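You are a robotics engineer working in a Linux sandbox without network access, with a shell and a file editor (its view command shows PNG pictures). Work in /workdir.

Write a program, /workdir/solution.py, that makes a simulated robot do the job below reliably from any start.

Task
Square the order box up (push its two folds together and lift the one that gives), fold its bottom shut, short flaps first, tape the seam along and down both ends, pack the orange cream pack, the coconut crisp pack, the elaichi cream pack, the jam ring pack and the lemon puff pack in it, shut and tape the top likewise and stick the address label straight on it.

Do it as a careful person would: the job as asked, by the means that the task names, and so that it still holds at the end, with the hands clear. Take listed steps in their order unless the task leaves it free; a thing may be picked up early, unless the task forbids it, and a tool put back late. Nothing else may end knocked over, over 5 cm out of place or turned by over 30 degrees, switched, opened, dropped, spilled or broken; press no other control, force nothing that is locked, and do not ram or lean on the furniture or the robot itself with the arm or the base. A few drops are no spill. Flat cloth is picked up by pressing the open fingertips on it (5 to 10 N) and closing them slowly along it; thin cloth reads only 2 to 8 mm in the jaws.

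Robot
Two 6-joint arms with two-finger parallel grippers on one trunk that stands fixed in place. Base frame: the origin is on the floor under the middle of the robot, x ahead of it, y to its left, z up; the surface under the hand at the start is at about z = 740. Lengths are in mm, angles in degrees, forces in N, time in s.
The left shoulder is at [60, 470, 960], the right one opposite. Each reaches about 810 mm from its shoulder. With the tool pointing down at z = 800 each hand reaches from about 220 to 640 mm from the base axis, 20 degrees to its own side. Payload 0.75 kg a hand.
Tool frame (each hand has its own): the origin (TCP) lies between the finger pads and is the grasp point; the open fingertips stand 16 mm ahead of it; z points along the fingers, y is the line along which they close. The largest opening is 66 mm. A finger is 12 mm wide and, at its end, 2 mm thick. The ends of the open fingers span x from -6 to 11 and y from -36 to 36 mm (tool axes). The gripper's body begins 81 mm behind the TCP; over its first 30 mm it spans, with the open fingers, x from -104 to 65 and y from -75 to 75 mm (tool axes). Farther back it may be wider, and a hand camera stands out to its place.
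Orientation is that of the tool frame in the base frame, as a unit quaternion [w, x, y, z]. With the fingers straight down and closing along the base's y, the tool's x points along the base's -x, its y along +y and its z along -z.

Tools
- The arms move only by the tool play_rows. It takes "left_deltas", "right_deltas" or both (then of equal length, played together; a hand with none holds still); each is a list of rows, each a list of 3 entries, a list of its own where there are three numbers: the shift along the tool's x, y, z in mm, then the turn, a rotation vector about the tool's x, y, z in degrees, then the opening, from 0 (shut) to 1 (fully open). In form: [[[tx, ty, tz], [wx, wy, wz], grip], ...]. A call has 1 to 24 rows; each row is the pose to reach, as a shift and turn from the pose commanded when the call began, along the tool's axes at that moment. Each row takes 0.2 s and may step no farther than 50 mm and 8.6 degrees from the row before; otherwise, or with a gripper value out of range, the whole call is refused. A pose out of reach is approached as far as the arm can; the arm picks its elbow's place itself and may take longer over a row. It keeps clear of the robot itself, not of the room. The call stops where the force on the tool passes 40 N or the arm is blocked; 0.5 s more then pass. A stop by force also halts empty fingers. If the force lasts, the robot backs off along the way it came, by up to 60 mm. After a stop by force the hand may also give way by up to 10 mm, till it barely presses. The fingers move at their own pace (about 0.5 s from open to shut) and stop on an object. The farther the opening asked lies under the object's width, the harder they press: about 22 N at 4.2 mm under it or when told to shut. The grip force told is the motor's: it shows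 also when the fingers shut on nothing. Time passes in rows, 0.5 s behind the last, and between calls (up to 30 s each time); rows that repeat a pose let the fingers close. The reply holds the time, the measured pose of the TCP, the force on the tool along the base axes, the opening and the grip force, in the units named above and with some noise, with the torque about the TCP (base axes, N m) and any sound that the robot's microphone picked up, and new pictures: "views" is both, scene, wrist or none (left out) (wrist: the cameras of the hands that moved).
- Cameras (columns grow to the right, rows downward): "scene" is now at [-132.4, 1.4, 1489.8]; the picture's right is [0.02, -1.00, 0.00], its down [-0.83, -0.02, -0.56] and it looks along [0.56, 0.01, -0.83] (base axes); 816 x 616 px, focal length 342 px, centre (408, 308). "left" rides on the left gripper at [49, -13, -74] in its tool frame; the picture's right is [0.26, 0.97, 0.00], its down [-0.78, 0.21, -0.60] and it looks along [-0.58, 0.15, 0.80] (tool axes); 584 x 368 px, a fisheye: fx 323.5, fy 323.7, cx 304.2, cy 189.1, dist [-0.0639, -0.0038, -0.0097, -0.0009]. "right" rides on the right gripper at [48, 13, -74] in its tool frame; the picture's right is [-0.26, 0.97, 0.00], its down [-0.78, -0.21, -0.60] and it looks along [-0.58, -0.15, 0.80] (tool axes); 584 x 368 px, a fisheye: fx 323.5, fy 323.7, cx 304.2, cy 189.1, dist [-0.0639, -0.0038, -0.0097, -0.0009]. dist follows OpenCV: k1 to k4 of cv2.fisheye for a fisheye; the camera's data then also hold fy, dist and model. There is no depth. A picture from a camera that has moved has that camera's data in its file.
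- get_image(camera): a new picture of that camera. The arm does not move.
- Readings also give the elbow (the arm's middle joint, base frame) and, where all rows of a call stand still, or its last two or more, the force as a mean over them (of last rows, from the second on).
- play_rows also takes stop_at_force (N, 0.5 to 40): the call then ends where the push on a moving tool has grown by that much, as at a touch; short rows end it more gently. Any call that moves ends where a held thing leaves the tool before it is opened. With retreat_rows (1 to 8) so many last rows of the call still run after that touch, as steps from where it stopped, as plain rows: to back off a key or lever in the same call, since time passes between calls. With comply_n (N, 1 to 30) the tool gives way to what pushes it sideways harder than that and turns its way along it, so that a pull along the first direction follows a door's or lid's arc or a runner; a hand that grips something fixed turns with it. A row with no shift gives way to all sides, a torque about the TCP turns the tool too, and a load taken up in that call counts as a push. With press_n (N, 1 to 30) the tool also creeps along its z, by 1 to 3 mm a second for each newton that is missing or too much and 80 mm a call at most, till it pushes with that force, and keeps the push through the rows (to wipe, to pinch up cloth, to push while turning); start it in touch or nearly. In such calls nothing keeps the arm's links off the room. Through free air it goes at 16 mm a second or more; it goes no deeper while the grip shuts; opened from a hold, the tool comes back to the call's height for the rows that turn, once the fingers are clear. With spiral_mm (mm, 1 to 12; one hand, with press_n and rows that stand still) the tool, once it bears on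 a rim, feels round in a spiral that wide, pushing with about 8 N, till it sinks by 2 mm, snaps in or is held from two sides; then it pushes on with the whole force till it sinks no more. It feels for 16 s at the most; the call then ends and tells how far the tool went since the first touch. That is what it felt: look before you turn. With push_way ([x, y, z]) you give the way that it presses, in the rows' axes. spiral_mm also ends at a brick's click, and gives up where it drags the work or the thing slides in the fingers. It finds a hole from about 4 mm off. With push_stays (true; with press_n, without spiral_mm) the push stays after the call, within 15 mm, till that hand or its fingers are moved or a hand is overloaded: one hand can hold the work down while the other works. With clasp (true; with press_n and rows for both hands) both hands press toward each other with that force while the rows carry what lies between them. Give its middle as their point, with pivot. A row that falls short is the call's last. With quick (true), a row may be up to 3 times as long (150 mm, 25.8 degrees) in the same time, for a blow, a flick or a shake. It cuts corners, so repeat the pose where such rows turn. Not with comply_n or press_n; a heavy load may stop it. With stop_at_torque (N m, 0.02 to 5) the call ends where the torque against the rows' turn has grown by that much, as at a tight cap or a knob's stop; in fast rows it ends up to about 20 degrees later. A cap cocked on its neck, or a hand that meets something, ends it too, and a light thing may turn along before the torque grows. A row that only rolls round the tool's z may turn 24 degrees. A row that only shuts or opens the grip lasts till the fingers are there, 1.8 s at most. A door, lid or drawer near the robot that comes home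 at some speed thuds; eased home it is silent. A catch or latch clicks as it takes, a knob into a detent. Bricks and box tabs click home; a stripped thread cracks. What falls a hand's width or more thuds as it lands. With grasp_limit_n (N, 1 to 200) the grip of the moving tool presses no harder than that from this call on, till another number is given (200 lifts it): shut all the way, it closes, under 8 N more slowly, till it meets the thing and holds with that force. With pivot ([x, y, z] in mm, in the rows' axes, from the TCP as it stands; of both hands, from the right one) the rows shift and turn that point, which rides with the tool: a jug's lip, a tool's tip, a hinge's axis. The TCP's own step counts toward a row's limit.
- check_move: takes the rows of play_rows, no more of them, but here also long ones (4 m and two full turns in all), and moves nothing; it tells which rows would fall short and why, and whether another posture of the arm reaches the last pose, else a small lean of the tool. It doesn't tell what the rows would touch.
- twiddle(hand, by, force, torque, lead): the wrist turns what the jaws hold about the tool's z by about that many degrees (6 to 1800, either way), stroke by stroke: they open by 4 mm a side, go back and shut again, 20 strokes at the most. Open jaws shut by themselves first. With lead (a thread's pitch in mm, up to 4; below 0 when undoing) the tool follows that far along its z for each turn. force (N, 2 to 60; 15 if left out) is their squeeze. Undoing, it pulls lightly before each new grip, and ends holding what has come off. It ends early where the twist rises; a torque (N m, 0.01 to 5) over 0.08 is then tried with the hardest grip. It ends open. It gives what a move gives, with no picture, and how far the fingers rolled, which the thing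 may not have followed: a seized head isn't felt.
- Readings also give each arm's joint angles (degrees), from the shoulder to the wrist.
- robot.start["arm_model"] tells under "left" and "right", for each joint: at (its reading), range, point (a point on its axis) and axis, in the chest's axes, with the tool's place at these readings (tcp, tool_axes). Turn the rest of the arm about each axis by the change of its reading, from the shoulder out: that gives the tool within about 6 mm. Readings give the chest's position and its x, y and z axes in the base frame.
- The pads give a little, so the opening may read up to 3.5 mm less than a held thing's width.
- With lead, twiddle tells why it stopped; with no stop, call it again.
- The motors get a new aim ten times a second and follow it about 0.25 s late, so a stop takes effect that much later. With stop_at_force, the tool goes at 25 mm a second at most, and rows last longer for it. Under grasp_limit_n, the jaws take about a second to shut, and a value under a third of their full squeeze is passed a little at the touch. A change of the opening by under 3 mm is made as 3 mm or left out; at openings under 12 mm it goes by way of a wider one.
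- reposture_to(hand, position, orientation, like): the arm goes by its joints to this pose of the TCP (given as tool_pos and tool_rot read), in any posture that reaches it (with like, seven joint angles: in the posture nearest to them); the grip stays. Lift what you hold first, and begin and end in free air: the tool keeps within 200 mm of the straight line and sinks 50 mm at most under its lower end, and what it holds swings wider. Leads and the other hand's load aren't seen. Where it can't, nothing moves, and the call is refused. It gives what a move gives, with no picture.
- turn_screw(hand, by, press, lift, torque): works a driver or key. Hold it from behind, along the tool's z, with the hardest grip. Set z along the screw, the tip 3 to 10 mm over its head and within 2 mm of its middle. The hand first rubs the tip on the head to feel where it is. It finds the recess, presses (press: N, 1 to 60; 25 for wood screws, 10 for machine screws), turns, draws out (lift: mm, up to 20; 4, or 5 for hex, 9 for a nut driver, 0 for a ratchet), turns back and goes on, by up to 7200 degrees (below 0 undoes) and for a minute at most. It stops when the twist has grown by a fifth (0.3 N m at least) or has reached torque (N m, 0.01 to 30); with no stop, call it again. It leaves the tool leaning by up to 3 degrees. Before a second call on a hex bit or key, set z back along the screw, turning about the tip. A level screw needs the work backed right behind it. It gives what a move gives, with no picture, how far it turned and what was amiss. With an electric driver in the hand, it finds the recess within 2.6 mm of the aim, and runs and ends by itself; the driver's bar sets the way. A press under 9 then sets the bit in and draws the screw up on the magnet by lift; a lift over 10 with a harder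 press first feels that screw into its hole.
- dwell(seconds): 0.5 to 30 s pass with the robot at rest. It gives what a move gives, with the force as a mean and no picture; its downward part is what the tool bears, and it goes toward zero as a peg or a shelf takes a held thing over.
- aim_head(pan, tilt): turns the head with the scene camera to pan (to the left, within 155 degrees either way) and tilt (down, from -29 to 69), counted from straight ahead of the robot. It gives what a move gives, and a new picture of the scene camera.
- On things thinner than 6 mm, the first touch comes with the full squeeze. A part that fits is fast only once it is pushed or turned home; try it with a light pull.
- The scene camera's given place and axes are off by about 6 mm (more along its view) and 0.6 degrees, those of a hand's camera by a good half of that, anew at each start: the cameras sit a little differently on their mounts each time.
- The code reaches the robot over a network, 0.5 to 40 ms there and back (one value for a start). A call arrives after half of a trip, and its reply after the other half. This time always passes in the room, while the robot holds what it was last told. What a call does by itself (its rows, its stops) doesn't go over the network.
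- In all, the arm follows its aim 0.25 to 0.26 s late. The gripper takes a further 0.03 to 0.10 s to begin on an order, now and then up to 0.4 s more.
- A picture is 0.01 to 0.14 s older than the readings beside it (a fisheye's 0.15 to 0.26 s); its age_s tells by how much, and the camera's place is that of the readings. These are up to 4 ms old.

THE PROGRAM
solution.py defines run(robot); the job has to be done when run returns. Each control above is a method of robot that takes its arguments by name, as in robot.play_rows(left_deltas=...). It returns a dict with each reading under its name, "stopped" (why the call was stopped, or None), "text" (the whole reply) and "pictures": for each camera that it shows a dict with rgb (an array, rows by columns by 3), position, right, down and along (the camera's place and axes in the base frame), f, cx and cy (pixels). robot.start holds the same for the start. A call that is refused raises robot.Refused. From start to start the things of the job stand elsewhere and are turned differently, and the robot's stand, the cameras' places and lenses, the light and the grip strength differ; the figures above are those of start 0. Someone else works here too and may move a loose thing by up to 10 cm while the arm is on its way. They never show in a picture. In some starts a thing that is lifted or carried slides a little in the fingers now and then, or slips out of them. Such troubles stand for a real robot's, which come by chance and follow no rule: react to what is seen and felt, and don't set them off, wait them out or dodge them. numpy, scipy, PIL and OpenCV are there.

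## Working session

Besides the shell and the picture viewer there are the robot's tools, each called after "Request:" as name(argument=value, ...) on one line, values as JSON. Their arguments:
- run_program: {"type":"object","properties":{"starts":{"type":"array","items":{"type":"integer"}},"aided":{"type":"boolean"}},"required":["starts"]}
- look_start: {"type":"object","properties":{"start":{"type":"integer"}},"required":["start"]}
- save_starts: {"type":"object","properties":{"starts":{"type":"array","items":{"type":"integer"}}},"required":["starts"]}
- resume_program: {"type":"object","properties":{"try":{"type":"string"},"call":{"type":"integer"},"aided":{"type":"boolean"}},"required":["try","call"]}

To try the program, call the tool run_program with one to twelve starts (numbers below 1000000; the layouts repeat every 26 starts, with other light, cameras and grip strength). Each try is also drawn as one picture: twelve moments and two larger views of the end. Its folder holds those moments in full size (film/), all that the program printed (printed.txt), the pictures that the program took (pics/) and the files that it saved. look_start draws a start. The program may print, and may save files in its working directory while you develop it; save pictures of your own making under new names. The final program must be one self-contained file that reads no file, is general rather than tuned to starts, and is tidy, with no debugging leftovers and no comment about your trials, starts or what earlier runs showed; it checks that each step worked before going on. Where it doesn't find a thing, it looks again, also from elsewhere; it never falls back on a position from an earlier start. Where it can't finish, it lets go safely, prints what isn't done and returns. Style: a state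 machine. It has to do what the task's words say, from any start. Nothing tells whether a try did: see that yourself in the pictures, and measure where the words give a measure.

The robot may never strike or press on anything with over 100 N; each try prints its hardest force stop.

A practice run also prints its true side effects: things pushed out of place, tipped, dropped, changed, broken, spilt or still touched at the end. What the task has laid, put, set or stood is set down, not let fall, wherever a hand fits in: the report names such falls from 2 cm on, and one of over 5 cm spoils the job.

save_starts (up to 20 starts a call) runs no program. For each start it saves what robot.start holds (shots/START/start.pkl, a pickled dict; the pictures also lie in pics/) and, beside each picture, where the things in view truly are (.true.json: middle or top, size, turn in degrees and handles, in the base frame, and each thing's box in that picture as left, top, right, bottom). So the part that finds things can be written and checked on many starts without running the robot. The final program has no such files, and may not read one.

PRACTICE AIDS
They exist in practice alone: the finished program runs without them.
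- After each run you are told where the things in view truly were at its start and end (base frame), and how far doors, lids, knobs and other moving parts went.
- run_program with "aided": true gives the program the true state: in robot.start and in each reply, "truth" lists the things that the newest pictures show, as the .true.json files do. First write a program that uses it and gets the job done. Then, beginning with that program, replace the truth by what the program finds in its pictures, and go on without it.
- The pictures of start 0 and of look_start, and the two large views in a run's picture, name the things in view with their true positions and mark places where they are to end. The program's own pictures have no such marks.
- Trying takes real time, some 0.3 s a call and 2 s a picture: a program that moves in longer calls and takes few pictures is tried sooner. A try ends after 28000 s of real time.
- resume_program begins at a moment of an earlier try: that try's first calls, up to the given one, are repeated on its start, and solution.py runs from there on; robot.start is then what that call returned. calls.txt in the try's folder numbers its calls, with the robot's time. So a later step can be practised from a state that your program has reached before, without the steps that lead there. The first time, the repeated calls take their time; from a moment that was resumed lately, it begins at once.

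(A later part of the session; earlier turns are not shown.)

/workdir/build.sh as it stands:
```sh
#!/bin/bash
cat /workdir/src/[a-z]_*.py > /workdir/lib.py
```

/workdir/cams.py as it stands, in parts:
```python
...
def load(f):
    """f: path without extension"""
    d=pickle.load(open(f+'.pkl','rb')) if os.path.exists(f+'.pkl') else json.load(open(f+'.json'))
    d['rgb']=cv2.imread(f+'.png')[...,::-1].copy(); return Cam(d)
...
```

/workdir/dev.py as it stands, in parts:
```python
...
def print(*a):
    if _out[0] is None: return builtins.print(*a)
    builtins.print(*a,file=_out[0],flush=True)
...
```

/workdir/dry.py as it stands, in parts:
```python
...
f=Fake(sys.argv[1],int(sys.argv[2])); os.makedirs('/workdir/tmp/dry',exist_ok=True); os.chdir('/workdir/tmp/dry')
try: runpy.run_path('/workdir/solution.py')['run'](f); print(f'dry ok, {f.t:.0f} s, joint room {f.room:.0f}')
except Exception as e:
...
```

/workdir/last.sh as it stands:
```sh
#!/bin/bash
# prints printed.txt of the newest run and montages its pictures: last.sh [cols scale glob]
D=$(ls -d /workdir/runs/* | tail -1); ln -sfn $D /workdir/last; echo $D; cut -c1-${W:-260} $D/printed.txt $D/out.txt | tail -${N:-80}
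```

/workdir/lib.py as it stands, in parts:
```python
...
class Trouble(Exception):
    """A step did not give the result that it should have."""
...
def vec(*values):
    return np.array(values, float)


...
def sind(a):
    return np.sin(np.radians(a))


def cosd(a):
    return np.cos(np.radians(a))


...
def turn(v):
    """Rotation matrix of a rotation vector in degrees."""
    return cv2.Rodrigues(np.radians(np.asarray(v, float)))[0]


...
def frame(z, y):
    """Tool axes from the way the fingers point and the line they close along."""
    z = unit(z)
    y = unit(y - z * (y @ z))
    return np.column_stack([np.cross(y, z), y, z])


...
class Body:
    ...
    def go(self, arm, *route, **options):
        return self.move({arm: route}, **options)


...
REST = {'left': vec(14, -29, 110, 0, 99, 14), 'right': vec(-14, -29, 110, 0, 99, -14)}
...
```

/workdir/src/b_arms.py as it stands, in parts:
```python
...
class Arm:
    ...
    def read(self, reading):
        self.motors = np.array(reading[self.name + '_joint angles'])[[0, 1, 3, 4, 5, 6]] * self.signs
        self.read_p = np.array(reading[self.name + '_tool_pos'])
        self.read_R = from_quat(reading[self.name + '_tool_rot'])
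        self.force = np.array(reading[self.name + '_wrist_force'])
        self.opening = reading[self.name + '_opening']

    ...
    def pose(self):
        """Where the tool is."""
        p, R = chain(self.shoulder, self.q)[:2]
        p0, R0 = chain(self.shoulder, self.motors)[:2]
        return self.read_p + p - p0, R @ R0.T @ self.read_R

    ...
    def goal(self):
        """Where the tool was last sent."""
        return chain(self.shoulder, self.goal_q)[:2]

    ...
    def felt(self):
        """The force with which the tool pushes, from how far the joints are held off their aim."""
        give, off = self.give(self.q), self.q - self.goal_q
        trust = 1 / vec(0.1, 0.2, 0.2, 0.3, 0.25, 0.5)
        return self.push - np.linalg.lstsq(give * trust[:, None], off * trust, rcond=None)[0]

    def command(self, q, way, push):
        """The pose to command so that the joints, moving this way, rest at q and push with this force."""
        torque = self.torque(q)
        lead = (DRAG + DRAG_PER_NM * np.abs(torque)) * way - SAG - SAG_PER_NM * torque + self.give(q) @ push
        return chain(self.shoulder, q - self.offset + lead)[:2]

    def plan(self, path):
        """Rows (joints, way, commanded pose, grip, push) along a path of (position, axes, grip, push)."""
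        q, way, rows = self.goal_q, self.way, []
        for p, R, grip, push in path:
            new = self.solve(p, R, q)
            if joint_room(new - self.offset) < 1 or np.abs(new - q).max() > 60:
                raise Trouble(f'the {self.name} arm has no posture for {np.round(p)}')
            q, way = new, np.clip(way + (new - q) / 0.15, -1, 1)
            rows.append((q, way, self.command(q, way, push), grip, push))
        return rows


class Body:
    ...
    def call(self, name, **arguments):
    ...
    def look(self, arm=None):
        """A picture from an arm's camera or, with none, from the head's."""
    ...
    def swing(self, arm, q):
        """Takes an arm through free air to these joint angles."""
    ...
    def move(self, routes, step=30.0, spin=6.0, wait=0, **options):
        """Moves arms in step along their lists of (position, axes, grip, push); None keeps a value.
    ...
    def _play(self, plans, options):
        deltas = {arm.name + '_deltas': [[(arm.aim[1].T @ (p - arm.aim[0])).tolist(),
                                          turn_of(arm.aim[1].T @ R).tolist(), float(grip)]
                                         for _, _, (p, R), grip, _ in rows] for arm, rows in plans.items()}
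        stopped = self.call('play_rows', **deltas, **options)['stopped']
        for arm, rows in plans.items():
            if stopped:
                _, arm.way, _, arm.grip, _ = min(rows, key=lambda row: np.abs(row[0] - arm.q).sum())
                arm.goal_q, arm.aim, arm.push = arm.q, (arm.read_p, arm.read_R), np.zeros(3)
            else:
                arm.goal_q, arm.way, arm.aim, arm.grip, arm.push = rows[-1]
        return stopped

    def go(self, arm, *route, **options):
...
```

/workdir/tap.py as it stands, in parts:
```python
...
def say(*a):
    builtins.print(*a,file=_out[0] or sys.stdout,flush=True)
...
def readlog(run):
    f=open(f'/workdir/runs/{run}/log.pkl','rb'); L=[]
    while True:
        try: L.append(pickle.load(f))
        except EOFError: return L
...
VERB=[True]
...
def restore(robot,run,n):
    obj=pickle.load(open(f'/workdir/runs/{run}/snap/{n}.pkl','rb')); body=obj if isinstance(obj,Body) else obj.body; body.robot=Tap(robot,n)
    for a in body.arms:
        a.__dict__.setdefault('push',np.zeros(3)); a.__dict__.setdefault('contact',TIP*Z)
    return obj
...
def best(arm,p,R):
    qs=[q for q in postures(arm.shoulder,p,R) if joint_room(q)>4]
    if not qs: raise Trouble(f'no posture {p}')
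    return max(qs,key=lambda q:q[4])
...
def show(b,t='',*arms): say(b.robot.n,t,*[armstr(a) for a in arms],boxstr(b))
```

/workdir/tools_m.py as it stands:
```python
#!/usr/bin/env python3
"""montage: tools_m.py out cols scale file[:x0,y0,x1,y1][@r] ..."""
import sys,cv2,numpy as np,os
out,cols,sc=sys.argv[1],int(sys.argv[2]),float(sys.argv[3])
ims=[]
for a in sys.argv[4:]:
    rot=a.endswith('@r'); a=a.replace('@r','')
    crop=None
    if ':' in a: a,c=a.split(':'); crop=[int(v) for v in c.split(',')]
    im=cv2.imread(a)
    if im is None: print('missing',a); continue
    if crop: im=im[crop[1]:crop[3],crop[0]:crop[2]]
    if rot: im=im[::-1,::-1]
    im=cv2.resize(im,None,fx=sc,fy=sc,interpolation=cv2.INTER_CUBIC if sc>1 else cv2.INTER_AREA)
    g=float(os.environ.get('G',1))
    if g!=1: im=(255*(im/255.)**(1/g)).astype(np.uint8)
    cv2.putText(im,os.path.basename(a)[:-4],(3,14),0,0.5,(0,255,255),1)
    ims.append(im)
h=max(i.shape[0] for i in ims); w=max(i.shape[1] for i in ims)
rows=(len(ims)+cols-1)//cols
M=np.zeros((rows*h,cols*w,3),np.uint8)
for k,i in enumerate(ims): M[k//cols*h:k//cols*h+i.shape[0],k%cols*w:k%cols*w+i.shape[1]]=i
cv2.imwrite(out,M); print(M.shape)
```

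```bash
cd /workdir && ./last.sh | grep -v '^('; ls last/p; ./tools_m.py tmp/m.png 2 1.3 $(ls last/p/*scene.png | tail -2 | sed 's/$/:170,100,660,420/')
```

```text
/workdir/runs/031_start1
107  box(426 -128 711) l9/-16 w/-19 h/-64 e0 
111 clasp L(418 107 848) lag(2 2 0) push(-1 -6 1) F(-2 10 1) o53 R(429 -190 847) lag(3 -3 -1) push(-3 5 3) F(-2 -10 1) o53 box(421 -41 834) l92/-0 w/90 h/-0 e1 lw=91 rw=91
112 (0 0) L(401 107 874) lag(1 1 -1) push(-1 -6 2) F(2 6 -2) o53 R(412 -189 874) lag(2 -3 0) push(0 7 0) F(3 -5 -1) o53 box(421 -40 834) l92/-0 w/90 h/0 e1 lw=91 rw=91
113 (30 0) L(397 93 940) lag(1 0 0) push(-1 -4 1) F(0 6 -3) o53 R(407 -203 940) lag(0 0 0) push(-1 5 1) F(0 -7 -1) o53 box(407 -52 855) l91/0 w/82 h/-8 e3 lw=88 rw=88
114 (60 0) L(395 95 933) lag(-1 -1 0) push(0 -5 1) F(0 6 1) o53 R(404 -202 933) lag(-2 3 0) push(0 4 0) F(1 -4 0) o53 box(405 -51 838) l91/0 w/89 h/-1 e2 lw=88 rw=88
115 (90 0) L(390 95 909) lag(-1 -1 4) push(1 -6 -3) F(0 4 5) o53 R(402 -203 908) lag(0 3 3) push(-1 3 -2) F(2 -4 3) o53 box(402 -52 834) l92/1 w/89 h/0 e4 lw=87 rw=87
116 (90 30) L(333 79 905) lag(4 2 0) push(1 -5 1) F(0 4 -4) o53 R(464 -188 905) lag(-2 -2 0) push(1 9 -1) F(-1 -6 1) o53 box(402 -47 833) l117/1 w/89 h/0 e5 lw=85 rw=85
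117 (90 62) L(275 24 904) lag(1 1 -1) push(5 -3 1) F(-7 6 1) o53 R(522 -140 905) lag(5 -9 0) push(-4 7 0) F(3 -6 2) o53 box(397 -46 833) l150/2 w/88 h/0 e9 lw=83 rw=83
118 (90 62) L(276 22 891) lag(2 -1 7) push(6 -4 -5) F(-6 5 6) o52 R(527 -141 898) lag(10 -10 14) push(-4 7 -8) F(1 -7 12) o54 box(400 -48 832) l150/2 w/88 h/0 e11 lw=80 rw=80
121 free box(410 -51 829) l151/3 w/87 h/0 e20 lw=73 rw=73
126 end box(386 -37 833) l-180/-2 w/84 h/6 e0 
104_scene.png
107_scene.pkl
107_scene.png
121_scene.pkl
121_scene.png
126_scene.pkl
126_scene.png
(416, 1274, 3)
```

View /workdir/tmp/m.png

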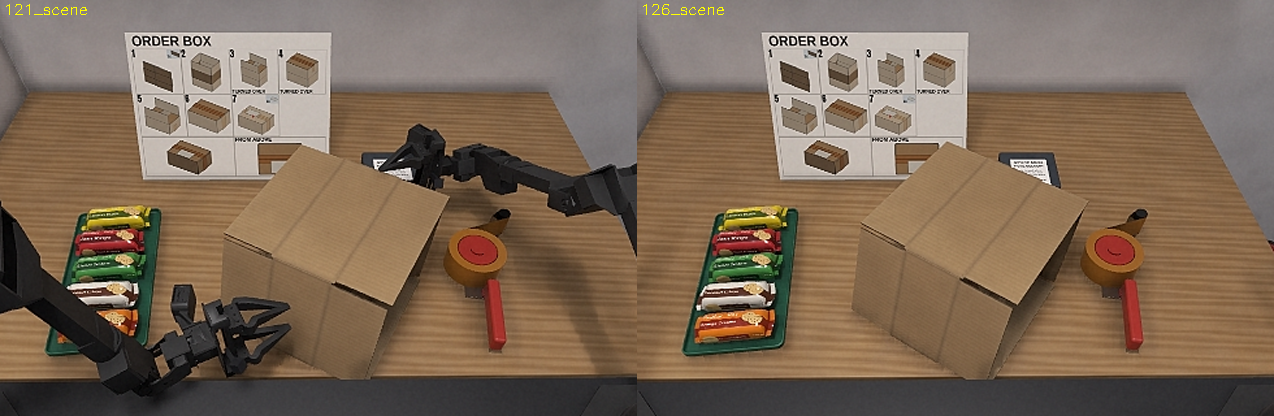

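```bash
cd /workdir && cat > solution.py <<'E'
import sys; sys.path.insert(0,'/workdir')
from tap import *
def run(robot):
    b=restore(robot,'031_start1',111); L,R=b.arms; O=np.zeros(3); VERB[0]=False
    def both(*W,**k): return b.move({L:[w[0] for w in W],R:[w[1] for w in W]},**k)
    p0,B0=vec(421,-41,834),np.column_stack([turn(Z*2)[:,1],Z,turn(Z*2)[:,0]])
    def hands(p,B,tl,tr,f,out=0):
        res=[]
        for s,t in((1,tl),(-1,tr)):
            n=s*B[:,0]; T=frame(-n*cosd(t)-B[:,1]*sind(t),s*B[:,2])
            res.append((p+n*(134+out)-T@vec(2+6*np.clip(t/10,-1,1),0,17),T,.8,-n*f))
        return res
    for t,f in((25,4),(25,6),(25,9),(25,12),(25,16),(8,4),(8,6),(8,9),(8,12)):
        p=p0+Z*(0 if t>20 else 20)
        both(hands(p,B0,t,t,0,3),hands(p,B0,t,t,f),step=10,wait=1); show(b,f'clasp {t} {f}',L,R)
        both(hands(p+Z*25,B0,t,t,f),step=6,wait=1); show(b,'  up',L,R); b.call('dwell',seconds=4); show(b,'  4s')
        both(hands(p,B0,t,t,f),hands(p,B0,t,t,0,3),step=10)
E
python dry.py 031_start1 111
```

```text
dry ok, 84 s, joint room 26
```

Request:
resume_program(try="031_start1", call=111, aided=true)

```text
start 1: the program ran to its end; ended at 285 s after 36 calls; force stops 0; side effects: none; picture: runs/032_start1/film.png
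truly, at the start (base frame, mm): order box middle [421.0, 104.0, 742.0], turned -84.0 degrees; orange cream pack middle [313.0, 355.0, 766.0], turned -84.0 degrees; order box inside top [374.0, 99.0, 833.0], turned -84.0 degrees; coconut crisp pack middle [376.0, 367.0, 766.0], turned -87.0 degrees; elaichi cream pack middle [440.0, 367.0, 766.0], turned -83.0 degrees; jam ring pack middle [503.0, 379.0, 766.0], turned -86.0 degrees; lemon puff pack middle [568.0, 379.0, 766.0], turned -84.0 degrees; address label middle [637.0, -190.0, 815.0], turned -90.0 degrees; order box back bottom flap middle [340.0, -85.0, 752.0], turned to 0.0 degrees (shut 90.0, open 0.0); order box back wall middle [438.0, -75.0, 752.0], turned to 178.0 degrees (shut 90.0, open 0.0); order box front bottom flap middle [322.0, 94.0, 742.0], turned to 0.0 degrees (shut 90.0, open 0.0); order box left bottom flap middle [322.0, 135.0, 749.0], turned to 0.0 degrees (shut 90.0, open 0.0); order box left wall middle [417.0, 144.0, 749.0], turned to 2.0 degrees (shut 90.0, open 0.0); order tray middle [440.0, 370.0, 746.0], turned -85.0 degrees; order box back top flap middle [537.0, -65.0, 752.0], turned to 0.0 degrees (shut 90.0, open 0.0); order box front top flap middle [519.0, 114.0, 742.0], turned to 0.0 degrees (shut 90.0, open 0.0)
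truly, at the end (base frame, mm): order box middle [435.0, -25.0, 742.0], turned -88.0 degrees; orange cream pack middle [313.0, 355.0, 766.0], turned -84.0 degrees; coconut crisp pack middle [376.0, 367.0, 766.0], turned -87.0 degrees; elaichi cream pack middle [440.0, 367.0, 766.0], turned -83.0 degrees; jam ring pack middle [503.0, 379.0, 766.0], turned -86.0 degrees; lemon puff pack middle [568.0, 379.0, 766.0], turned -84.0 degrees; address label middle [637.0, -190.0, 819.0], turned -90.0 degrees; order box right wall middle [439.0, -169.0, 833.0], turned to 82.2 degrees (shut 90.0, open 0.0); order box left wall middle [432.0, 95.0, 833.0], turned to 82.2 degrees (shut 90.0, open 0.0); order box left bottom flap middle [337.0, 92.0, 833.0], turned to -0.0 degrees (shut 90.0, open 0.0); order box right bottom flap middle [344.0, -172.0, 832.0], turned to -0.0 degrees (shut 90.0, open 0.0); order box right top flap middle [534.0, -166.0, 833.0], turned to 0.9 degrees (shut 90.0, open 0.0); order box left top flap middle [527.0, 97.0, 833.0], turned to -0.0 degrees (shut 90.0, open 0.0); order box back wall middle [436.0, -49.0, 924.0], turned to 97.8 degrees (shut 90.0, open 0.0); red tape gun middle [421.0, -334.0, 769.0], turned -9.0 degrees; order box back bottom flap middle [337.0, -52.0, 924.0], turned to 0.0 degrees (shut 90.0, open 0.0)
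truly, parts that move: order box back bottom flap turns from 90 (shut) to 0 (open) degrees: 0 at the start, 0 to 0 on the way, 0 at the end; order box back wall turns from 90 (shut) to 0 (open) degrees: 178 at the start, 89.1 to 178 on the way, 97.8 at the end; order box front bottom flap turns from 90 (shut) to 0 (open) degrees: 0 at the start, 0 to 0.7 on the way, 0.7 at the end; order box left bottom flap turns from 90 (shut) to 0 (open) degrees: 0 at the start, 0 to 0 on the way, -0 at the end; order box left wall turns from 90 (shut) to 0 (open) degrees: 2 at the start, 2 to 90.9 on the way, 82.2 at the end; order box back top flap turns from 90 (shut) to 0 (open) degrees: 0 at the start, 0 to 0 on the way, 0 at the end; order box front top flap turns from 90 (shut) to 0 (open) degrees: 0 at the start, 0 to 0.3 on the way, 0.3 at the end; order box right wall turns from 90 (shut) to 0 (open) degrees: 90.9 at the start, 41.6 to 90.9 on the way, 82.2 at the end
```

```bash
cd /workdir && ./last.sh | sed 's/lag([^)]*) //g; s/ o53//g; s/ l9[0-9].*e[0-9]//'
```

```text
/workdir/runs/032_start1
112 clasp 25 4 L(419 107 848) push(-2 -2 2) F(-3 8 1) R(429 -189 848) push(-1 5 0) F(-1 -7 2) box(421 -41 834) lw=91 rw=91
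113   up L(418 107 873) push(-1 -4 1) F(3 4 -2) R(428 -190 874) push(-1 5 0) F(3 -5 -2) box(421 -41 834) lw=90 rw=90
114   4s box(421 -41 834) lw=90 rw=90
116 clasp 25 6 L(417 107 848) push(0 -6 1) F(-3 10 1) R(428 -189 848) push(-1 6 1) F(-2 -10 1) box(421 -41 834) lw=90 rw=90
117   up L(418 107 873) push(-1 -5 1) F(4 4 -2) R(427 -190 874) push(2 9 -2) F(3 -7 -2) box(421 -41 833) lw=90 rw=90
118   4s box(421 -41 834) lw=90 rw=90
120 clasp 25 9 L(418 107 848) push(-1 -9 1) F(-2 13 0) R(429 -189 848) push(-1 9 0) F(-2 -13 1) box(421 -41 833) lw=90 rw=90
121   up L(418 106 873) push(-1 -8 1) F(2 10 -2) R(429 -189 873) push(-1 10 1) F(3 -10 -2) box(421 -41 833) lw=90 rw=90
122   4s box(421 -41 833) lw=90 rw=90
124 clasp 25 12 L(418 107 849) push(0 -12 0) F(-3 16 2) R(429 -189 849) push(-1 12 0) F(-1 -15 2) box(421 -41 834) lw=89 rw=89
125   up L(418 106 874) push(-1 -11 0) F(2 12 -2) R(429 -190 873) push(-1 13 1) F(3 -13 -3) box(421 -41 834) lw=89 rw=89
126   4s box(421 -41 834) lw=89 rw=89
128 clasp 25 16 L(418 106 849) push(0 -16 0) F(-3 21 2) R(428 -190 847) push(-1 16 2) F(-1 -20 0) box(421 -41 834) lw=88 rw=88
129   up L(390 78 877) push(1 -1 2) F(2 1 -3) R(404 -158 877) push(1 1 1) F(3 1 -2) box(412 -42 872)4 lw=42 rw=42
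130   4s box(413 -42 871)5 lw=42 rw=42
132 clasp 8 4 L(418 112 863) push(0 -5 0) F(-3 7 2) R(427 -193 861) push(0 5 1) F(-3 -5 0) box(433 -8 820)7 lw=53 rw=53
133   up L(415 109 887) push(0 -4 1) F(3 1 -4) R(425 -190 888) push(0 4 0) F(2 -2 -3) box(432 -29 831)0 lw=76 rw=76
134   4s box(431 -29 831)9 lw=76 rw=76
136 clasp 8 6 L(415 108 866) push(1 -6 -2) F(-5 8 4) R(427 -191 864) push(-1 6 0) F(-3 -9 3) box(434 -35 830)4 lw=72 rw=72
137   up L(413 108 887) push(1 -6 1) F(3 4 -3) R(426 -189 887) push(-2 4 2) F(4 -4 -3) box(433 -36 850)1 lw=82 rw=82
138   4s box(433 -36 850)1 lw=82 rw=82
140 clasp 8 9 L(415 107 865) push(0 -8 -1) F(-6 13 5) R(427 -190 864) push(-1 8 0) F(-3 -12 2) o52 box(436 -38 833)1 lw=82 rw=82
141   up L(414 107 886) push(0 -7 2) F(2 6 -3) R(426 -190 887) push(-2 7 2) F(4 -8 -3) box(436 -38 854)1 lw=82 rw=82
142   4s box(435 -38 855)1 lw=82 rw=82
144 clasp 8 12 L(413 108 864) push(2 -13 -1) F(-6 16 2) R(426 -190 864) push(-1 11 0) F(-3 -14 2) box(437 -38 833)0 lw=82 rw=82
145   up L(414 107 886) push(-1 -9 3) F(1 9 -3) R(427 -190 887) push(-3 9 2) F(4 -10 -3) box(437 -38 856)0 lw=83 rw=83
146   4s box(437 -38 856)0 lw=83 rw=83
```

```bash
cd /workdir && cat > solution.py <<'E'
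import sys; sys.path.insert(0,'/workdir')
from tap import *
def run(robot):
    b=restore(robot,'030_start1',104); L,R=b.arms; O=np.zeros(3); VERB[0]=False
    b.swing(L,REST['left'])
    c=vec(400,-490,740); T0=frame(-Z,Y)
    b.swing(R,best(R,c+Z*150,T0))
    def test(T,g,name):
        o=33*g; pts=np.array([(x,s*(o+1),17) for x in(-4,8) for s in(-1,1)]); low=(pts@T.T)[:,2].min()
        p=c-Z*low-vec(*(T@vec(0,0,17))[:2],0); res=[]
        b.go(R,(p+Z*15,T,g,O)); b.go(R,(p+Z*2,T),(p,T,None,-Z*8),step=8,wait=1); z=R.pose[0][2]-p[2]
        for d in(25,-25):
            b.go(R,(p+Y*d,T),step=6,wait=1); res.append((R.felt[1],-R.felt[2],R.force[1]))
        say(name,g,f'dz {z:.1f}',' '.join(f'Fy {a:.1f} N {n:.1f} read {r:.1f} |' for a,n,r in res),f'mu {(res[0][0]-res[1][0])/(res[0][1]+res[1][1]):.2f}')
        b.go(R,(p,T,None,O),(p+Z*15,T),step=12)
    for a in(-35,-25,-20,-15,-8,0,10,20,30,45): test(T0@turn(Y*a),.8,f'about y {a}')
    T0=frame(-Z,X); b.go(R,(c+Z*60,T0))
    for a in(-30,-15,0,15,30): test(T0@turn(X*a),0,f'about x {a}')
E
python dry.py 030_start1 104
```

```text
DRY FAILED Trouble('the right arm has no posture for [ 393. -490.  776.]') [18, 11]
```

Request:
resume_program(try="030_start1", call=104, aided=true)

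```text
start 1: the program crashed; ended at 277 s after 53 calls; force stops 0; side effects: none; picture: runs/033_start1/film.png
truly, at the start (base frame, mm): order box middle [421.0, 104.0, 742.0], turned -84.0 degrees; orange cream pack middle [313.0, 355.0, 766.0], turned -84.0 degrees; order box inside top [374.0, 99.0, 833.0], turned -84.0 degrees; coconut crisp pack middle [376.0, 367.0, 766.0], turned -87.0 degrees; elaichi cream pack middle [440.0, 367.0, 766.0], turned -83.0 degrees; jam ring pack middle [503.0, 379.0, 766.0], turned -86.0 degrees; lemon puff pack middle [568.0, 379.0, 766.0], turned -84.0 degrees; address label middle [637.0, -190.0, 815.0], turned -90.0 degrees; order box back bottom flap middle [340.0, -85.0, 752.0], turned to 0.0 degrees (shut 90.0, open 0.0); order box back wall middle [438.0, -75.0, 752.0], turned to 178.0 degrees (shut 90.0, open 0.0); order box front bottom flap middle [322.0, 94.0, 742.0], turned to 0.0 degrees (shut 90.0, open 0.0); order box left bottom flap middle [322.0, 135.0, 749.0], turned to 0.0 degrees (shut 90.0, open 0.0); order box left wall middle [417.0, 144.0, 749.0], turned to 2.0 degrees (shut 90.0, open 0.0); order tray middle [440.0, 370.0, 746.0], turned -85.0 degrees; order box back top flap middle [537.0, -65.0, 752.0], turned to 0.0 degrees (shut 90.0, open 0.0); order box front top flap middle [519.0, 114.0, 742.0], turned to 0.0 degrees (shut 90.0, open 0.0)
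truly, at the end (base frame, mm): order box middle [421.0, -42.0, 742.0], turned -88.0 degrees; orange cream pack middle [313.0, 355.0, 766.0], turned -84.0 degrees; coconut crisp pack middle [376.0, 367.0, 766.0], turned -87.0 degrees; elaichi cream pack middle [440.0, 367.0, 766.0], turned -83.0 degrees; jam ring pack middle [503.0, 379.0, 766.0], turned -86.0 degrees; lemon puff pack middle [568.0, 379.0, 766.0], turned -84.0 degrees; address label middle [637.0, -190.0, 815.0], turned -90.0 degrees; red tape gun middle [421.0, -334.0, 769.0], turned -9.0 degrees; order box right wall middle [426.0, -173.0, 834.0], turned to 90.9 degrees (shut 90.0, open 0.0); order box right bottom flap middle [331.0, -176.0, 834.0], turned to 0.0 degrees (shut 90.0, open 0.0); order box right top flap middle [521.0, -169.0, 834.0], turned to 0.0 degrees (shut 90.0, open 0.0); label feeder middle [663.0, -190.0, 777.0], turned -90.0 degrees; order tray middle [440.0, 370.0, 746.0], turned -85.0 degrees
truly, parts that move: order box back bottom flap turns from 90 (shut) to 0 (open) degrees: 0 at the start, 0 to 0 on the way, 0 at the end; order box back wall turns from 90 (shut) to 0 (open) degrees: 178 at the start, 89.1 to 178 on the way, 89.1 at the end; order box front bottom flap turns from 90 (shut) to 0 (open) degrees: 0 at the start, 0 to 0.1 on the way, 0.1 at the end; order box left bottom flap turns from 90 (shut) to 0 (open) degrees: 0 at the start, 0 to 0 on the way, -0 at the end; order box left wall turns from 90 (shut) to 0 (open) degrees: 2 at the start, 2 to 90.9 on the way, 90.9 at the end; order box back top flap turns from 90 (shut) to 0 (open) degrees: 0 at the start, 0 to 0 on the way, 0 at the end; order box front top flap turns from 90 (shut) to 0 (open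) degrees: 0 at the start, 0 to 0.3 on the way, 0.3 at the end; order box right wall turns from 90 (shut) to 0 (open) degrees: 90.9 at the start, 90.9 to 90.9 on the way, 90.9 at the end
Traceback (most recent call last):
  File "solution.py", line 18, in run
    for a in(-30,-15,0,15,30): test(T0@turn(X*a),0,f'about x {a}')
                               ~~~~^^^^^^^^^^^^^^^^^^^^^^^^^^^^^^^
  File "solution.py", line 11, in test
    b.go(R,(p+Z*15,T,g,O)); b.go(R,(p+Z*2,T),(p,T,None,-Z*8),step=8,wait=1); z=R.pose[0][2]-p[2]
    ~~~~^^^^^^^^^^^^^^^^^^
  File "/workdir/lib.py", line 352, in go
    return self.move({arm: route}, **options)
           ~~~~~~~~~^^^^^^^^^^^^^^^^^^^^^^^^^
  File "/workdir/lib.py", line 331, in move
    plans = {arm: arm.plan(path[1:] + path[-1:] * wait) for arm, path in paths.items()}
                  ~~~~~~~~^^^^^^^^^^^^^^^^^^^^^^^^^^^^^
  File "/workdir/lib.py", line 260, in plan
    raise Trouble(f'the {self.name} arm has no posture for {np.round(p)}')
lib.Trouble: the right arm has no posture for [ 393. -490.  776.]
```

```bash
cd /workdir && ./last.sh
```

```text
/workdir/runs/033_start1
Traceback (most recent call last):
  File "solution.py", line 18, in run
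    for a in(-30,-15,0,15,30): test(T0@turn(X*a),0,f'about x {a}')
                               ~~~~^^^^^^^^^^^^^^^^^^^^^^^^^^^^^^^
  File "solution.py", line 11, in test
    b.go(R,(p+Z*15,T,g,O)); b.go(R,(p+Z*2,T),(p,T,None,-Z*8),step=8,wait=1); z=R.pose[0][2]-p[2]
    ~~~~^^^^^^^^^^^^^^^^^^
  File "/workdir/lib.py", line 352, in go
    return self.move({arm: route}, **options)
           ~~~~~~~~~^^^^^^^^^^^^^^^^^^^^^^^^^
  File "/workdir/lib.py", line 331, in move
    plans = {arm: arm.plan(path[1:] + path[-1:] * wait) for arm, path in paths.items()}
                  ~~~~~~~~^^^^^^^^^^^^^^^^^^^^^^^^^^^^^
  File "/workdir/lib.py", line 260, in plan
    raise Trouble(f'the {self.name} arm has no posture for {np.round(p)}')
lib.Trouble: the right arm has no posture for [ 393. -490.  776.]
about y -35 0.8 dz 40.2 Fy 1.9 N 239.2 read -0.8 | Fy -16.7 N 230.7 read -0.3 | mu 0.04
about y -25 0.8 dz 39.0 Fy 4.8 N 226.3 read -0.1 | Fy -22.5 N 232.1 read 1.1 | mu 0.06
about y -20 0.8 dz 39.1 Fy 1.8 N 204.4 read -0.2 | Fy -11.9 N 197.2 read 0.9 | mu 0.03
about y -15 0.8 dz 39.2 Fy 3.8 N 185.8 read -0.5 | Fy -12.9 N 186.3 read 0.1 | mu 0.04
about y -8 0.8 dz 38.3 Fy 2.4 N 164.1 read -0.2 | Fy -11.3 N 166.1 read -0.8 | mu 0.04
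about y 0 0.8 dz 37.7 Fy 2.2 N 142.4 read 0.3 | Fy -8.0 N 141.9 read 0.7 | mu 0.04
about y 10 0.8 dz 37.4 Fy 1.8 N 119.8 read -0.1 | Fy -5.4 N 119.8 read 0.4 | mu 0.03
about y 20 0.8 dz 37.2 Fy 1.5 N 104.2 read -0.3 | Fy -3.8 N 104.6 read 0.3 | mu 0.03
about y 30 0.8 dz 35.2 Fy 1.7 N 91.4 read 0.1 | Fy -2.0 N 91.7 read 0.3 | mu 0.02
about y 45 0.8 dz 33.8 Fy 1.5 N 77.8 read 1.1 | Fy -0.5 N 77.2 read 0.0 | mu 0.01
```

```bash
cd /workdir && python - <<'E'
from tap import *
L=readlog('033_start1')
for e in L[1:6]:
    r=e['r']; print(e['n'],e['name'],r['right_tool_pos'],r['right_joint angles'],r['stopped'],{k:v for k,v in r.items() if k not in('pictures','truth','time','stopped') and not k.startswith(('left_','right_','chest','head'))})
import glob,collections
keys=collections.Counter()
for f in glob.glob('runs/*/log.pkl'):
    for e in readlog(f.split('/')[1]):
        for k,v in e['r'].items():
            if not k.startswith(('left_','right_','chest','head')): keys[k[:200]+(': '+str(v)[:200] if k in('stopped','sound','heard') else '')]+=1
for k,v in keys.items(): print(v,k)
E
```

```text
105 reposture_to [254.5, -522.8, 1097.1] [-13.3, -29.3, 0.0, 110.5, -1.9, 98.8, -15.4] None {}
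106 reposture_to [400.9, -491.3, 889.8] [-2.6, 5.8, 0.0, 117.1, -2.0, 57.0, -4.2] None {}
107 play_rows [393.6, -484.6, 806.0] [-3.6, 8.3, 0.0, 142.3, 22.9, 4.7, -30.3] None {'right hand out of reach, approached as far as the arm can': "row 5 (row 5: the arm can't take that pose from this posture; short by 14.0 mm and 4.0 degrees)", "right joints allow a turn about the tool's z of": [220.0, -150.0]}
108 play_rows [395.8, -484.8, 797.7] [-3.6, 10.4, 0.0, 142.4, 45.4, 2.4, -52.9] None {'right hand out of reach, approached as far as the arm can': "row 2 (row 2: the arm can't take that pose from this posture; short by 3.0 mm and 0.0 degrees)", "right joints allow a turn about the tool's z of": [260.0, -130.0]}
109 play_rows [392.6, -461.5, 795.4] [1.2, 10.5, 0.0, 143.2, 41.2, 0.8, -44.1] None {"right joints allow a turn about the tool's z of": [180.0, -240.0]}Traceback (most recent call last):
  File "<stdin>", line 9, in <module>
TypeError: list indices must be integers or slices, not str
```

```bash
cd /workdir && python - <<'E'
s=open('src/b_arms.py').read()
s=s.replace("np.abs(new - q).max() > 60","np.abs(new - q).max() > 22")
s=s.replace("""        stopped = self.call('play_rows', **deltas, **options)['stopped']
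        for arm, rows in plans.items():
            if stopped:
                _, arm.way, _, arm.grip, _ = min(rows, key=lambda row: np.abs(row[0] - arm.q).sum())
                arm.goal_q, arm.aim, arm.push = arm.q, (arm.read_p, arm.read_R), np.zeros(3)
            else:
                arm.goal_q, arm.way, arm.aim, arm.grip, arm.push = rows[-1]
        return stopped
""","""        reply = self.call('play_rows', **deltas, **options)
        stopped = reply['stopped']
        for arm, rows in plans.items():
            if stopped:
                _, arm.way, _, arm.grip, _ = min(rows, key=lambda row: np.abs(row[0] - arm.q).sum())
                arm.goal_q, arm.aim, arm.push = arm.q, (arm.read_p, arm.read_R), np.zeros(3)
            else:
                arm.goal_q, arm.way, arm.aim, arm.grip, arm.push = rows[-1]
        for arm in plans:
            if any(key.startswith(arm.name + ' hand out of reach') for key in reply):
                arm.goal_q, arm.aim = arm.q, arm.command(arm.q, arm.way, arm.push)
                raise Trouble(f'the {arm.name} arm fell short of its path')
        return stopped
""")
open('src/b_arms.py','w').write(s)
E
./build.sh; python - <<'E'
s=open('/workdir/solution.py').read()
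s=s.replace("c=vec(400,-490,740); T0=frame(-Z,Y)","c=vec(480,-500,740); T0=frame(-Z,X)").replace("T0=frame(-Z,X); b.go","T0=frame(-Z,Y); b.go").replace("(-35,-25,-20,-15,-8,0,10,20,30,45)","(45,30,20,10,0,-8,-15,-20,-25,-35)")
s=s.replace("    b.swing(R,best(R,c+Z*150,T0))","    b.swing(R,best(R,c+Z*150,T0)); b.go(R,(c+Z*120,T0@turn(Y*45)))").replace("b.go(R,(c+Z*60,T0))","b.go(R,(c+Z*100,R.goal[1]),(c+Z*100,T0))")
open('/workdir/solution.py','w').write(s)
E
python dry.py 030_start1 104
```

```text
dry ok, 145 s, joint room 21
```

Request:
resume_program(try="030_start1", call=104, aided=true)

```text
start 1: the program ran to its end; ended at 326 s after 79 calls; force stops 0; side effects: none; picture: runs/034_start1/film.png
truly, at the start (base frame, mm): order box middle [421.0, 104.0, 742.0], turned -84.0 degrees; orange cream pack middle [313.0, 355.0, 766.0], turned -84.0 degrees; order box inside top [374.0, 99.0, 833.0], turned -84.0 degrees; coconut crisp pack middle [376.0, 367.0, 766.0], turned -87.0 degrees; elaichi cream pack middle [440.0, 367.0, 766.0], turned -83.0 degrees; jam ring pack middle [503.0, 379.0, 766.0], turned -86.0 degrees; lemon puff pack middle [568.0, 379.0, 766.0], turned -84.0 degrees; address label middle [637.0, -190.0, 815.0], turned -90.0 degrees; order box back bottom flap middle [340.0, -85.0, 752.0], turned to 0.0 degrees (shut 90.0, open 0.0); order box back wall middle [438.0, -75.0, 752.0], turned to 178.0 degrees (shut 90.0, open 0.0); order box front bottom flap middle [322.0, 94.0, 742.0], turned to 0.0 degrees (shut 90.0, open 0.0); order box left bottom flap middle [322.0, 135.0, 749.0], turned to 0.0 degrees (shut 90.0, open 0.0); order box left wall middle [417.0, 144.0, 749.0], turned to 2.0 degrees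 (shut 90.0, open 0.0); order tray middle [440.0, 370.0, 746.0], turned -85.0 degrees; order box back top flap middle [537.0, -65.0, 752.0], turned to 0.0 degrees (shut 90.0, open 0.0); order box front top flap middle [519.0, 114.0, 742.0], turned to 0.0 degrees (shut 90.0, open 0.0)
truly, at the end (base frame, mm): order box middle [421.0, -42.0, 742.0], turned -88.0 degrees; orange cream pack middle [313.0, 355.0, 766.0], turned -84.0 degrees; coconut crisp pack middle [376.0, 367.0, 766.0], turned -87.0 degrees; elaichi cream pack middle [440.0, 367.0, 766.0], turned -83.0 degrees; jam ring pack middle [503.0, 379.0, 766.0], turned -86.0 degrees; lemon puff pack middle [568.0, 379.0, 766.0], turned -84.0 degrees; address label middle [637.0, -190.0, 815.0], turned -90.0 degrees; red tape gun middle [420.0, -331.0, 769.0], turned -8.0 degrees; order box right wall middle [426.0, -173.0, 834.0], turned to 90.9 degrees (shut 90.0, open 0.0); order box right top flap middle [521.0, -169.0, 834.0], turned to 0.0 degrees (shut 90.0, open 0.0); order box right bottom flap middle [331.0, -176.0, 834.0], turned to 0.0 degrees (shut 90.0, open 0.0); label feeder middle [663.0, -190.0, 777.0], turned -90.0 degrees; order tray middle [440.0, 370.0, 746.0], turned -85.0 degrees
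truly, parts that move: order box back bottom flap turns from 90 (shut) to 0 (open) degrees: 0 at the start, 0 to 0 on the way, 0 at the end; order box back wall turns from 90 (shut) to 0 (open) degrees: 178 at the start, 89.1 to 178 on the way, 89.1 at the end; order box front bottom flap turns from 90 (shut) to 0 (open) degrees: 0 at the start, 0 to 0.1 on the way, 0.1 at the end; order box left bottom flap turns from 90 (shut) to 0 (open) degrees: 0 at the start, 0 to 0 on the way, -0 at the end; order box left wall turns from 90 (shut) to 0 (open) degrees: 2 at the start, 2 to 90.9 on the way, 90.9 at the end; order box back top flap turns from 90 (shut) to 0 (open) degrees: 0 at the start, 0 to 0 on the way, 0 at the end; order box front top flap turns from 90 (shut) to 0 (open) degrees: 0 at the start, 0 to 0.3 on the way, 0.3 at the end; order box right wall turns from 90 (shut) to 0 (open) degrees: 90.9 at the start, 90.9 to 90.9 on the way, 90.9 at the end
```

```bash
cd /workdir && ./last.sh
```

```text
/workdir/runs/034_start1
about y 45 0.8 dz -0.2 Fy 6.4 N 8.5 read -10.7 | Fy -10.1 N 7.2 read 8.5 | mu 1.05
about y 30 0.8 dz 0.0 Fy 5.3 N 8.6 read -10.3 | Fy -10.7 N 8.0 read 10.8 | mu 0.97
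about y 20 0.8 dz 0.2 Fy 5.9 N 10.1 read -4.9 | Fy -11.9 N 8.6 read 11.6 | mu 0.95
about y 10 0.8 dz 0.2 Fy 5.3 N 8.6 read -5.1 | Fy -13.5 N 10.5 read 12.4 | mu 0.98
about y 0 0.8 dz 0.4 Fy 8.8 N 9.4 read -8.8 | Fy -8.8 N 12.8 read 8.6 | mu 0.79
about y -8 0.8 dz 0.6 Fy 8.9 N 9.7 read -7.7 | Fy -8.9 N 13.0 read 7.6 | mu 0.78
about y -15 0.8 dz 1.0 Fy 9.0 N 6.9 read -8.0 | Fy 0.1 N 10.6 read 0.7 | mu 0.51
about y -20 0.8 dz 1.0 Fy 8.4 N 7.9 read -8.1 | Fy 0.0 N 10.7 read 0.2 | mu 0.45
about y -25 0.8 dz 0.9 Fy 8.6 N 6.8 read -8.5 | Fy 0.8 N 10.2 read 0.2 | mu 0.46
about y -35 0.8 dz 1.1 Fy 8.0 N 8.1 read -8.5 | Fy -1.5 N 10.1 read -0.2 | mu 0.52
about x -30 0 dz 0.4 Fy 6.4 N 10.1 read -8.8 | Fy -11.0 N 9.5 read 9.9 | mu 0.88
about x -15 0 dz 0.5 Fy 5.9 N 11.0 read -7.5 | Fy -12.2 N 11.6 read 12.1 | mu 0.80
about x 0 0 dz 0.2 Fy 9.1 N 8.8 read -9.4 | Fy -9.7 N 12.2 read 8.4 | mu 0.89
about x 15 0 dz 0.3 Fy 9.2 N 9.2 read -9.1 | Fy 0.3 N 10.8 read 0.4 | mu 0.45
about x 30 0 dz 0.8 Fy 8.2 N 6.9 read -8.8 | Fy 0.4 N 9.0 read 1.0 | mu 0.49
```

```bash
cd /workdir && python - <<'E'
from tap import *
for n in list(range(117,123))+list(range(142,148)):
    b=pickle.load(open(f'runs/034_start1/snap/{n}.pkl','rb')); R=b.right; p,T=R.pose
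    print(n,'tip',p+T@vec(2,0,17),'lag',R.lag,'felt',R.felt,'F',R.force,'dq',R.q-R.goal_q,'z',T[:,2]*10)
E
```

```text
117 tip [ 479.5 -497.7  757.4] lag [-0.5  0.6 -0.6] felt [-0.4 -0.1  1.2] F [ 3.5 -1.3 -2.8] dq [ 0.   0.1  0.1  0.1 -0.1 -0.2] z [-0.   5.  -8.7]
118 tip [ 480.4 -497.9  757.2] lag [0.3 0.2 0.1] felt [-0.5  0.2  0.1] F [ 2.2 -0.6 -1.6] dq [-0.1 -0.   0.1  0.5 -0.1 -0.4] z [ 0.1  3.5 -9.4]
119 tip [ 479.5 -498.4  742.3] lag [-0.6 -0.3  0.2] felt [ 0.8  0.4 -9. ] F [-1.2 -0.9 11.8] dq [-0.2 -0.1  0.3  0.3 -0.2 -0.8] z [ 0.   3.4 -9.4]
120 tip [ 479.5 -489.6  742.3] lag [ -0.8 -16.4   0.3] felt [  2.1   5.9 -10.1] F [ 1.5 -4.9  4.6] dq [-2.  -0.2  0.1 -0.6 -0.1  1. ] z [ 0.1  3.3 -9.4]
121 tip [ 479.5 -491.   742.2] lag [ 0.2 32.   0.1] felt [  1.8 -11.9  -8.6] F [-4.6 11.6 13.2] dq [ 4.  -0.   0.3  0.6  0.5 -2.3] z [-0.3  3.5 -9.4]
122 tip [ 478.9 -497.2  757.1] lag [-1.   0.9  0.1] felt [ 0.9 -0.2 -0.7] F [ 1.8 -0.9 -1.5] dq [ 0.   0.1 -0.1  0.1  0.3 -0.2] z [-0.1  3.4 -9.4]
142 tip [ 477.3 -497.8  754.6] lag [-2.6  0.4 -2. ] felt [ 1.2 -0.2  1.4] F [ 0.  -0.4 -2.7] dq [0.  0.2 0.2 0.  0.1 0.1] z [-0.1 -2.6 -9.7]
143 tip [ 480.  -497.2  757.2] lag [-0.1  0.9  0.2] felt [-0.8 -0.2  0.8] F [-3.2  0.5  0.4] dq [ 0.1 -0.1  0.2 -0.1 -0.3  0.2] z [ 0.  -3.4 -9.4]
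144 tip [ 480.  -497.9  743.1] lag [-0.1  0.2  1. ] felt [ 0.4 -0.3 -9.4] F [-2.6  0.  14.3] dq [ 0.1 -0.2  0.2 -0.2 -0.2 -0. ] z [ 0.  -3.4 -9.4]
145 tip [ 479.5 -495.7  743.3] lag [ -0.3 -22.4   1.2] felt [-0.2  8.4 -7.9] F [-2.2 -8.1 10.3] dq [-2.9  0.  -0.2 -0.4  0.4  0.8] z [-0.2 -3.5 -9.4]
146 tip [ 479.  -523.1  743.6] lag [-1.  -0.1  1.5] felt [  2.1   0.  -10.7] F [ 1.8  0.2 -0.9] dq [-0.1 -0.4  0.3  0.4 -0.3 -0.3] z [ 0.  -3.4 -9.4]
147 tip [ 481.9 -497.7  758.5] lag [1.7 0.4 1.5] felt [-1.3  0.1  0. ] F [ 1.6  0.  -2.8] dq [-0.  -0.2 -0.   0.1 -0.3 -0.1] z [ 0.1 -3.4 -9.4]
```

```bash
cd /workdir && cat > solution.py <<'E'
import sys; sys.path.insert(0,'/workdir')
from tap import *
def run(robot):
    b=restore(robot,'031_start1',111); L,R=b.arms; O=np.zeros(3); VERB[0]=False
    def both(*W,**k): return b.move({L:[w[0] for w in W],R:[w[1] for w in W]},**k)
    p0,B0=vec(421,-41,834),np.column_stack([turn(Z*2)[:,1],Z,turn(Z*2)[:,0]])
    def hands(p,B,t,f,out=0):
        res=[]
        for s in(1,-1):
            n=s*B[:,0]; T=frame(-n*cosd(t)-B[:,1]*sind(t),s*B[:,2])
            res.append((p+n*(134+out)-T@vec(2-6*np.clip(t/10,-1,1),0,17),T,.8,-n*f))
        return res
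    both(hands(p0,B0,25,0,4))
    for t,z,f in((25,30,8),(8,30,8),(8,10,8),(15,10,8),(20,10,8),(25,10,8),(25,0,8),(32,30,8),(25,-20,8)):
        p=p0+Z*z
        both(hands(p,B0,t,0,4),hands(p,B0,t,f),step=10,wait=1); show(b,f'clasp {t} {z} {f}',L,R)
        both(hands(p+Z*25,B0,t,f),step=6,wait=1); show(b,'  up',L,R)
        if z==0: b.look(L)
        both(hands(p,B0,t,f),hands(p,B0,t,0,4),step=10)
E
python dry.py 031_start1 111
```

```text
dry ok, 52 s, joint room 26
```

Request:
resume_program(try="031_start1", call=111, aided=true)

```text
start 1: the program ran to its end; ended at 249 s after 30 calls; force stops 0; side effects: order gun is still touched; picture: runs/035_start1/film.png
truly, at the start (base frame, mm): order box middle [421.0, 104.0, 742.0], turned -84.0 degrees; orange cream pack middle [313.0, 355.0, 766.0], turned -84.0 degrees; order box inside top [374.0, 99.0, 833.0], turned -84.0 degrees; coconut crisp pack middle [376.0, 367.0, 766.0], turned -87.0 degrees; elaichi cream pack middle [440.0, 367.0, 766.0], turned -83.0 degrees; jam ring pack middle [503.0, 379.0, 766.0], turned -86.0 degrees; lemon puff pack middle [568.0, 379.0, 766.0], turned -84.0 degrees; address label middle [637.0, -190.0, 815.0], turned -90.0 degrees; order box back bottom flap middle [340.0, -85.0, 752.0], turned to 0.0 degrees (shut 90.0, open 0.0); order box back wall middle [438.0, -75.0, 752.0], turned to 178.0 degrees (shut 90.0, open 0.0); order box front bottom flap middle [322.0, 94.0, 742.0], turned to 0.0 degrees (shut 90.0, open 0.0); order box left bottom flap middle [322.0, 135.0, 749.0], turned to 0.0 degrees (shut 90.0, open 0.0); order box left wall middle [417.0, 144.0, 749.0], turned to 2.0 degrees (shut 90.0, open 0.0); order tray middle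 [440.0, 370.0, 746.0], turned -85.0 degrees; order box back top flap middle [537.0, -65.0, 752.0], turned to 0.0 degrees (shut 90.0, open 0.0); order box front top flap middle [519.0, 114.0, 742.0], turned to 0.0 degrees (shut 90.0, open 0.0)
truly, at the end (base frame, mm): order box middle [431.0, 13.0, 742.0], turned -87.0 degrees; orange cream pack middle [313.0, 355.0, 766.0], turned -84.0 degrees; coconut crisp pack middle [376.0, 367.0, 766.0], turned -87.0 degrees; elaichi cream pack middle [440.0, 367.0, 766.0], turned -83.0 degrees; jam ring pack middle [503.0, 379.0, 766.0], turned -86.0 degrees; lemon puff pack middle [568.0, 379.0, 766.0], turned -84.0 degrees; address label middle [637.0, -190.0, 815.0], turned -90.0 degrees; order box right wall middle [440.0, -174.0, 813.0], turned to 51.8 degrees (shut 90.0, open 0.0); order box left wall middle [428.0, 88.0, 816.0], turned to 51.8 degrees (shut 90.0, open 0.0); order box right bottom flap middle [345.0, -179.0, 813.0], turned to -0.0 degrees (shut 90.0, open 0.0); order box left bottom flap middle [333.0, 84.0, 816.0], turned to 0.0 degrees (shut 90.0, open 0.0); order box left top flap middle [522.0, 93.0, 816.0], turned to 0.0 degrees (shut 90.0, open 0.0); order box right top flap middle [534.0, -169.0, 814.0], turned to 1.0 degrees (shut 90.0, open 0.0); order box back wall middle [436.0, -98.0, 887.0], turned to 128.2 degrees (shut 90.0, open 0.0); order box back bottom flap middle [337.0, -103.0, 887.0], turned to 0.0 degrees (shut 90.0, open 0.0); red tape gun middle [421.0, -334.0, 769.0], turned -9.0 degrees
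truly, parts that move: order box back bottom flap turns from 90 (shut) to 0 (open) degrees: 0 at the start, 0 to 0 on the way, 0 at the end; order box back wall turns from 90 (shut) to 0 (open) degrees: 178 at the start, 89.2 to 178 on the way, 128.2 at the end; order box front bottom flap turns from 90 (shut) to 0 (open) degrees: 0 at the start, 0 to 1.2 on the way, 1.1 at the end; order box left bottom flap turns from 90 (shut) to 0 (open) degrees: 0 at the start, 0 to 0 on the way, 0 at the end; order box left wall turns from 90 (shut) to 0 (open) degrees: 2 at the start, 2 to 90.8 on the way, 51.8 at the end; order box back top flap turns from 90 (shut) to 0 (open) degrees: 0 at the start, 0 to 0 on the way, 0 at the end; order box front top flap turns from 90 (shut) to 0 (open) degrees: 0 at the start, 0 to 0 on the way, 0 at the end; order box right wall turns from 90 (shut) to 0 (open) degrees: 90.8 at the start, 44.1 to 90.8 on the way, 51.8 at the end
```

```bash
cd /workdir && ./last.sh | sed 's/lag([^)]*) //g; s/ o53//g; s/ l9[0-9].*e[0-9]//'; ls last/p
```

```text
/workdir/runs/035_start1
113 clasp 25 30 8 L(415 107 869) push(-2 -4 1) F(-2 7 1) R(424 -189 868) push(0 7 1) F(0 -7 -1) box(421 -41 834) lw=91 rw=91
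114   up L(413 107 893) push(0 -5 1) F(0 7 -2) R(423 -189 892) push(0 7 0) F(0 -6 -2) box(421 -41 834) lw=90 rw=90
116 clasp 8 30 8 L(414 108 864) push(0 -6 0) F(-3 8 4) R(424 -190 864) push(-1 6 0) F(-2 -9 2) box(422 -41 834) lw=90 rw=90
117   up L(414 108 888) push(-1 -5 1) F(3 5 -4) R(425 -190 888) push(0 6 1) F(3 -5 -4) box(426 -39 856) lw=87 rw=87
119 clasp 8 10 8 L(414 108 844) push(0 -6 1) F(-3 8 2) R(424 -190 844) push(-1 6 0) F(-2 -8 4) box(424 -40 834) lw=86 rw=86
120   up L(413 108 867) push(0 -7 1) F(3 5 -4) R(424 -190 867) push(-2 5 2) F(3 -4 -4) box(424 -40 856) lw=86 rw=86
122 clasp 15 10 8 L(414 108 845) push(-1 -5 1) F(-2 8 -1) R(425 -190 845) push(-1 6 0) F(0 -7 -1) box(425 -40 834) lw=86 rw=86
123   up L(413 107 868) push(-2 -4 2) F(2 6 -3) R(424 -190 868) push(-1 6 2) F(3 -6 -4) box(425 -40 857) lw=86 rw=86
125 clasp 20 10 8 L(414 107 846) push(-1 -4 1) F(-1 6 0) R(425 -190 846) push(-1 6 1) F(0 -7 -2) box(423 -40 833) lw=85 rw=85
126   up L(413 107 873) push(0 -6 0) F(2 4 -2) R(425 -190 870) push(-2 5 2) F(3 -5 -3) box(423 -38 833) lw=84 rw=84
128 clasp 25 10 8 L(411 102 850) push(-1 -2 1) F(-1 3 1) R(423 -185 848) push(-2 2 2) F(1 -3 -1) box(424 -39 849)8 lw=70 rw=70
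129   up L(406 98 877) push(0 -1 0) F(2 0 -1) R(417 -181 874) push(1 3 0) F(3 -2 -4) box(425 -34 851)2 lw=62 rw=62
131 clasp 25 0 8 L(409 101 840) push(-1 -1 1) F(-2 3 2) R(418 -181 838) push(-1 1 2) F(-2 -3 0) box(420 -41 839)7 lw=57 rw=57
132   up L(405 98 867) push(1 -2 -1) F(2 1 -1) R(417 -180 863) push(1 2 1) F(3 -1 -3) box(424 -34 845)7 lw=58 rw=58
136 clasp 32 30 8 L(409 98 875) push(0 -2 -1) F(-2 3 2) R(420 -181 871) push(-1 2 1) F(-1 -2 -1) box(425 -36 840)3 lw=59 rw=59
137   up L(406 97 899) push(1 -1 -1) F(-1 0 -2) R(417 -179 896) push(1 2 1) F(-1 -2 -2) box(433 -30 846)3 lw=60 rw=60
139 clasp 25 -20 8 L(408 98 822) push(-1 -1 0) F(-3 2 2) R(417 -180 818) push(0 1 2) F(-2 -2 0) box(425 -49 825)0 lw=44 rw=44
140   up L(406 99 845) push(0 -1 1) F(2 0 -3) R(417 -179 843) push(-1 1 2) F(4 -2 -2) box(426 -40 841)0 lw=55 rw=55
134_left.pkl
134_left.png
```

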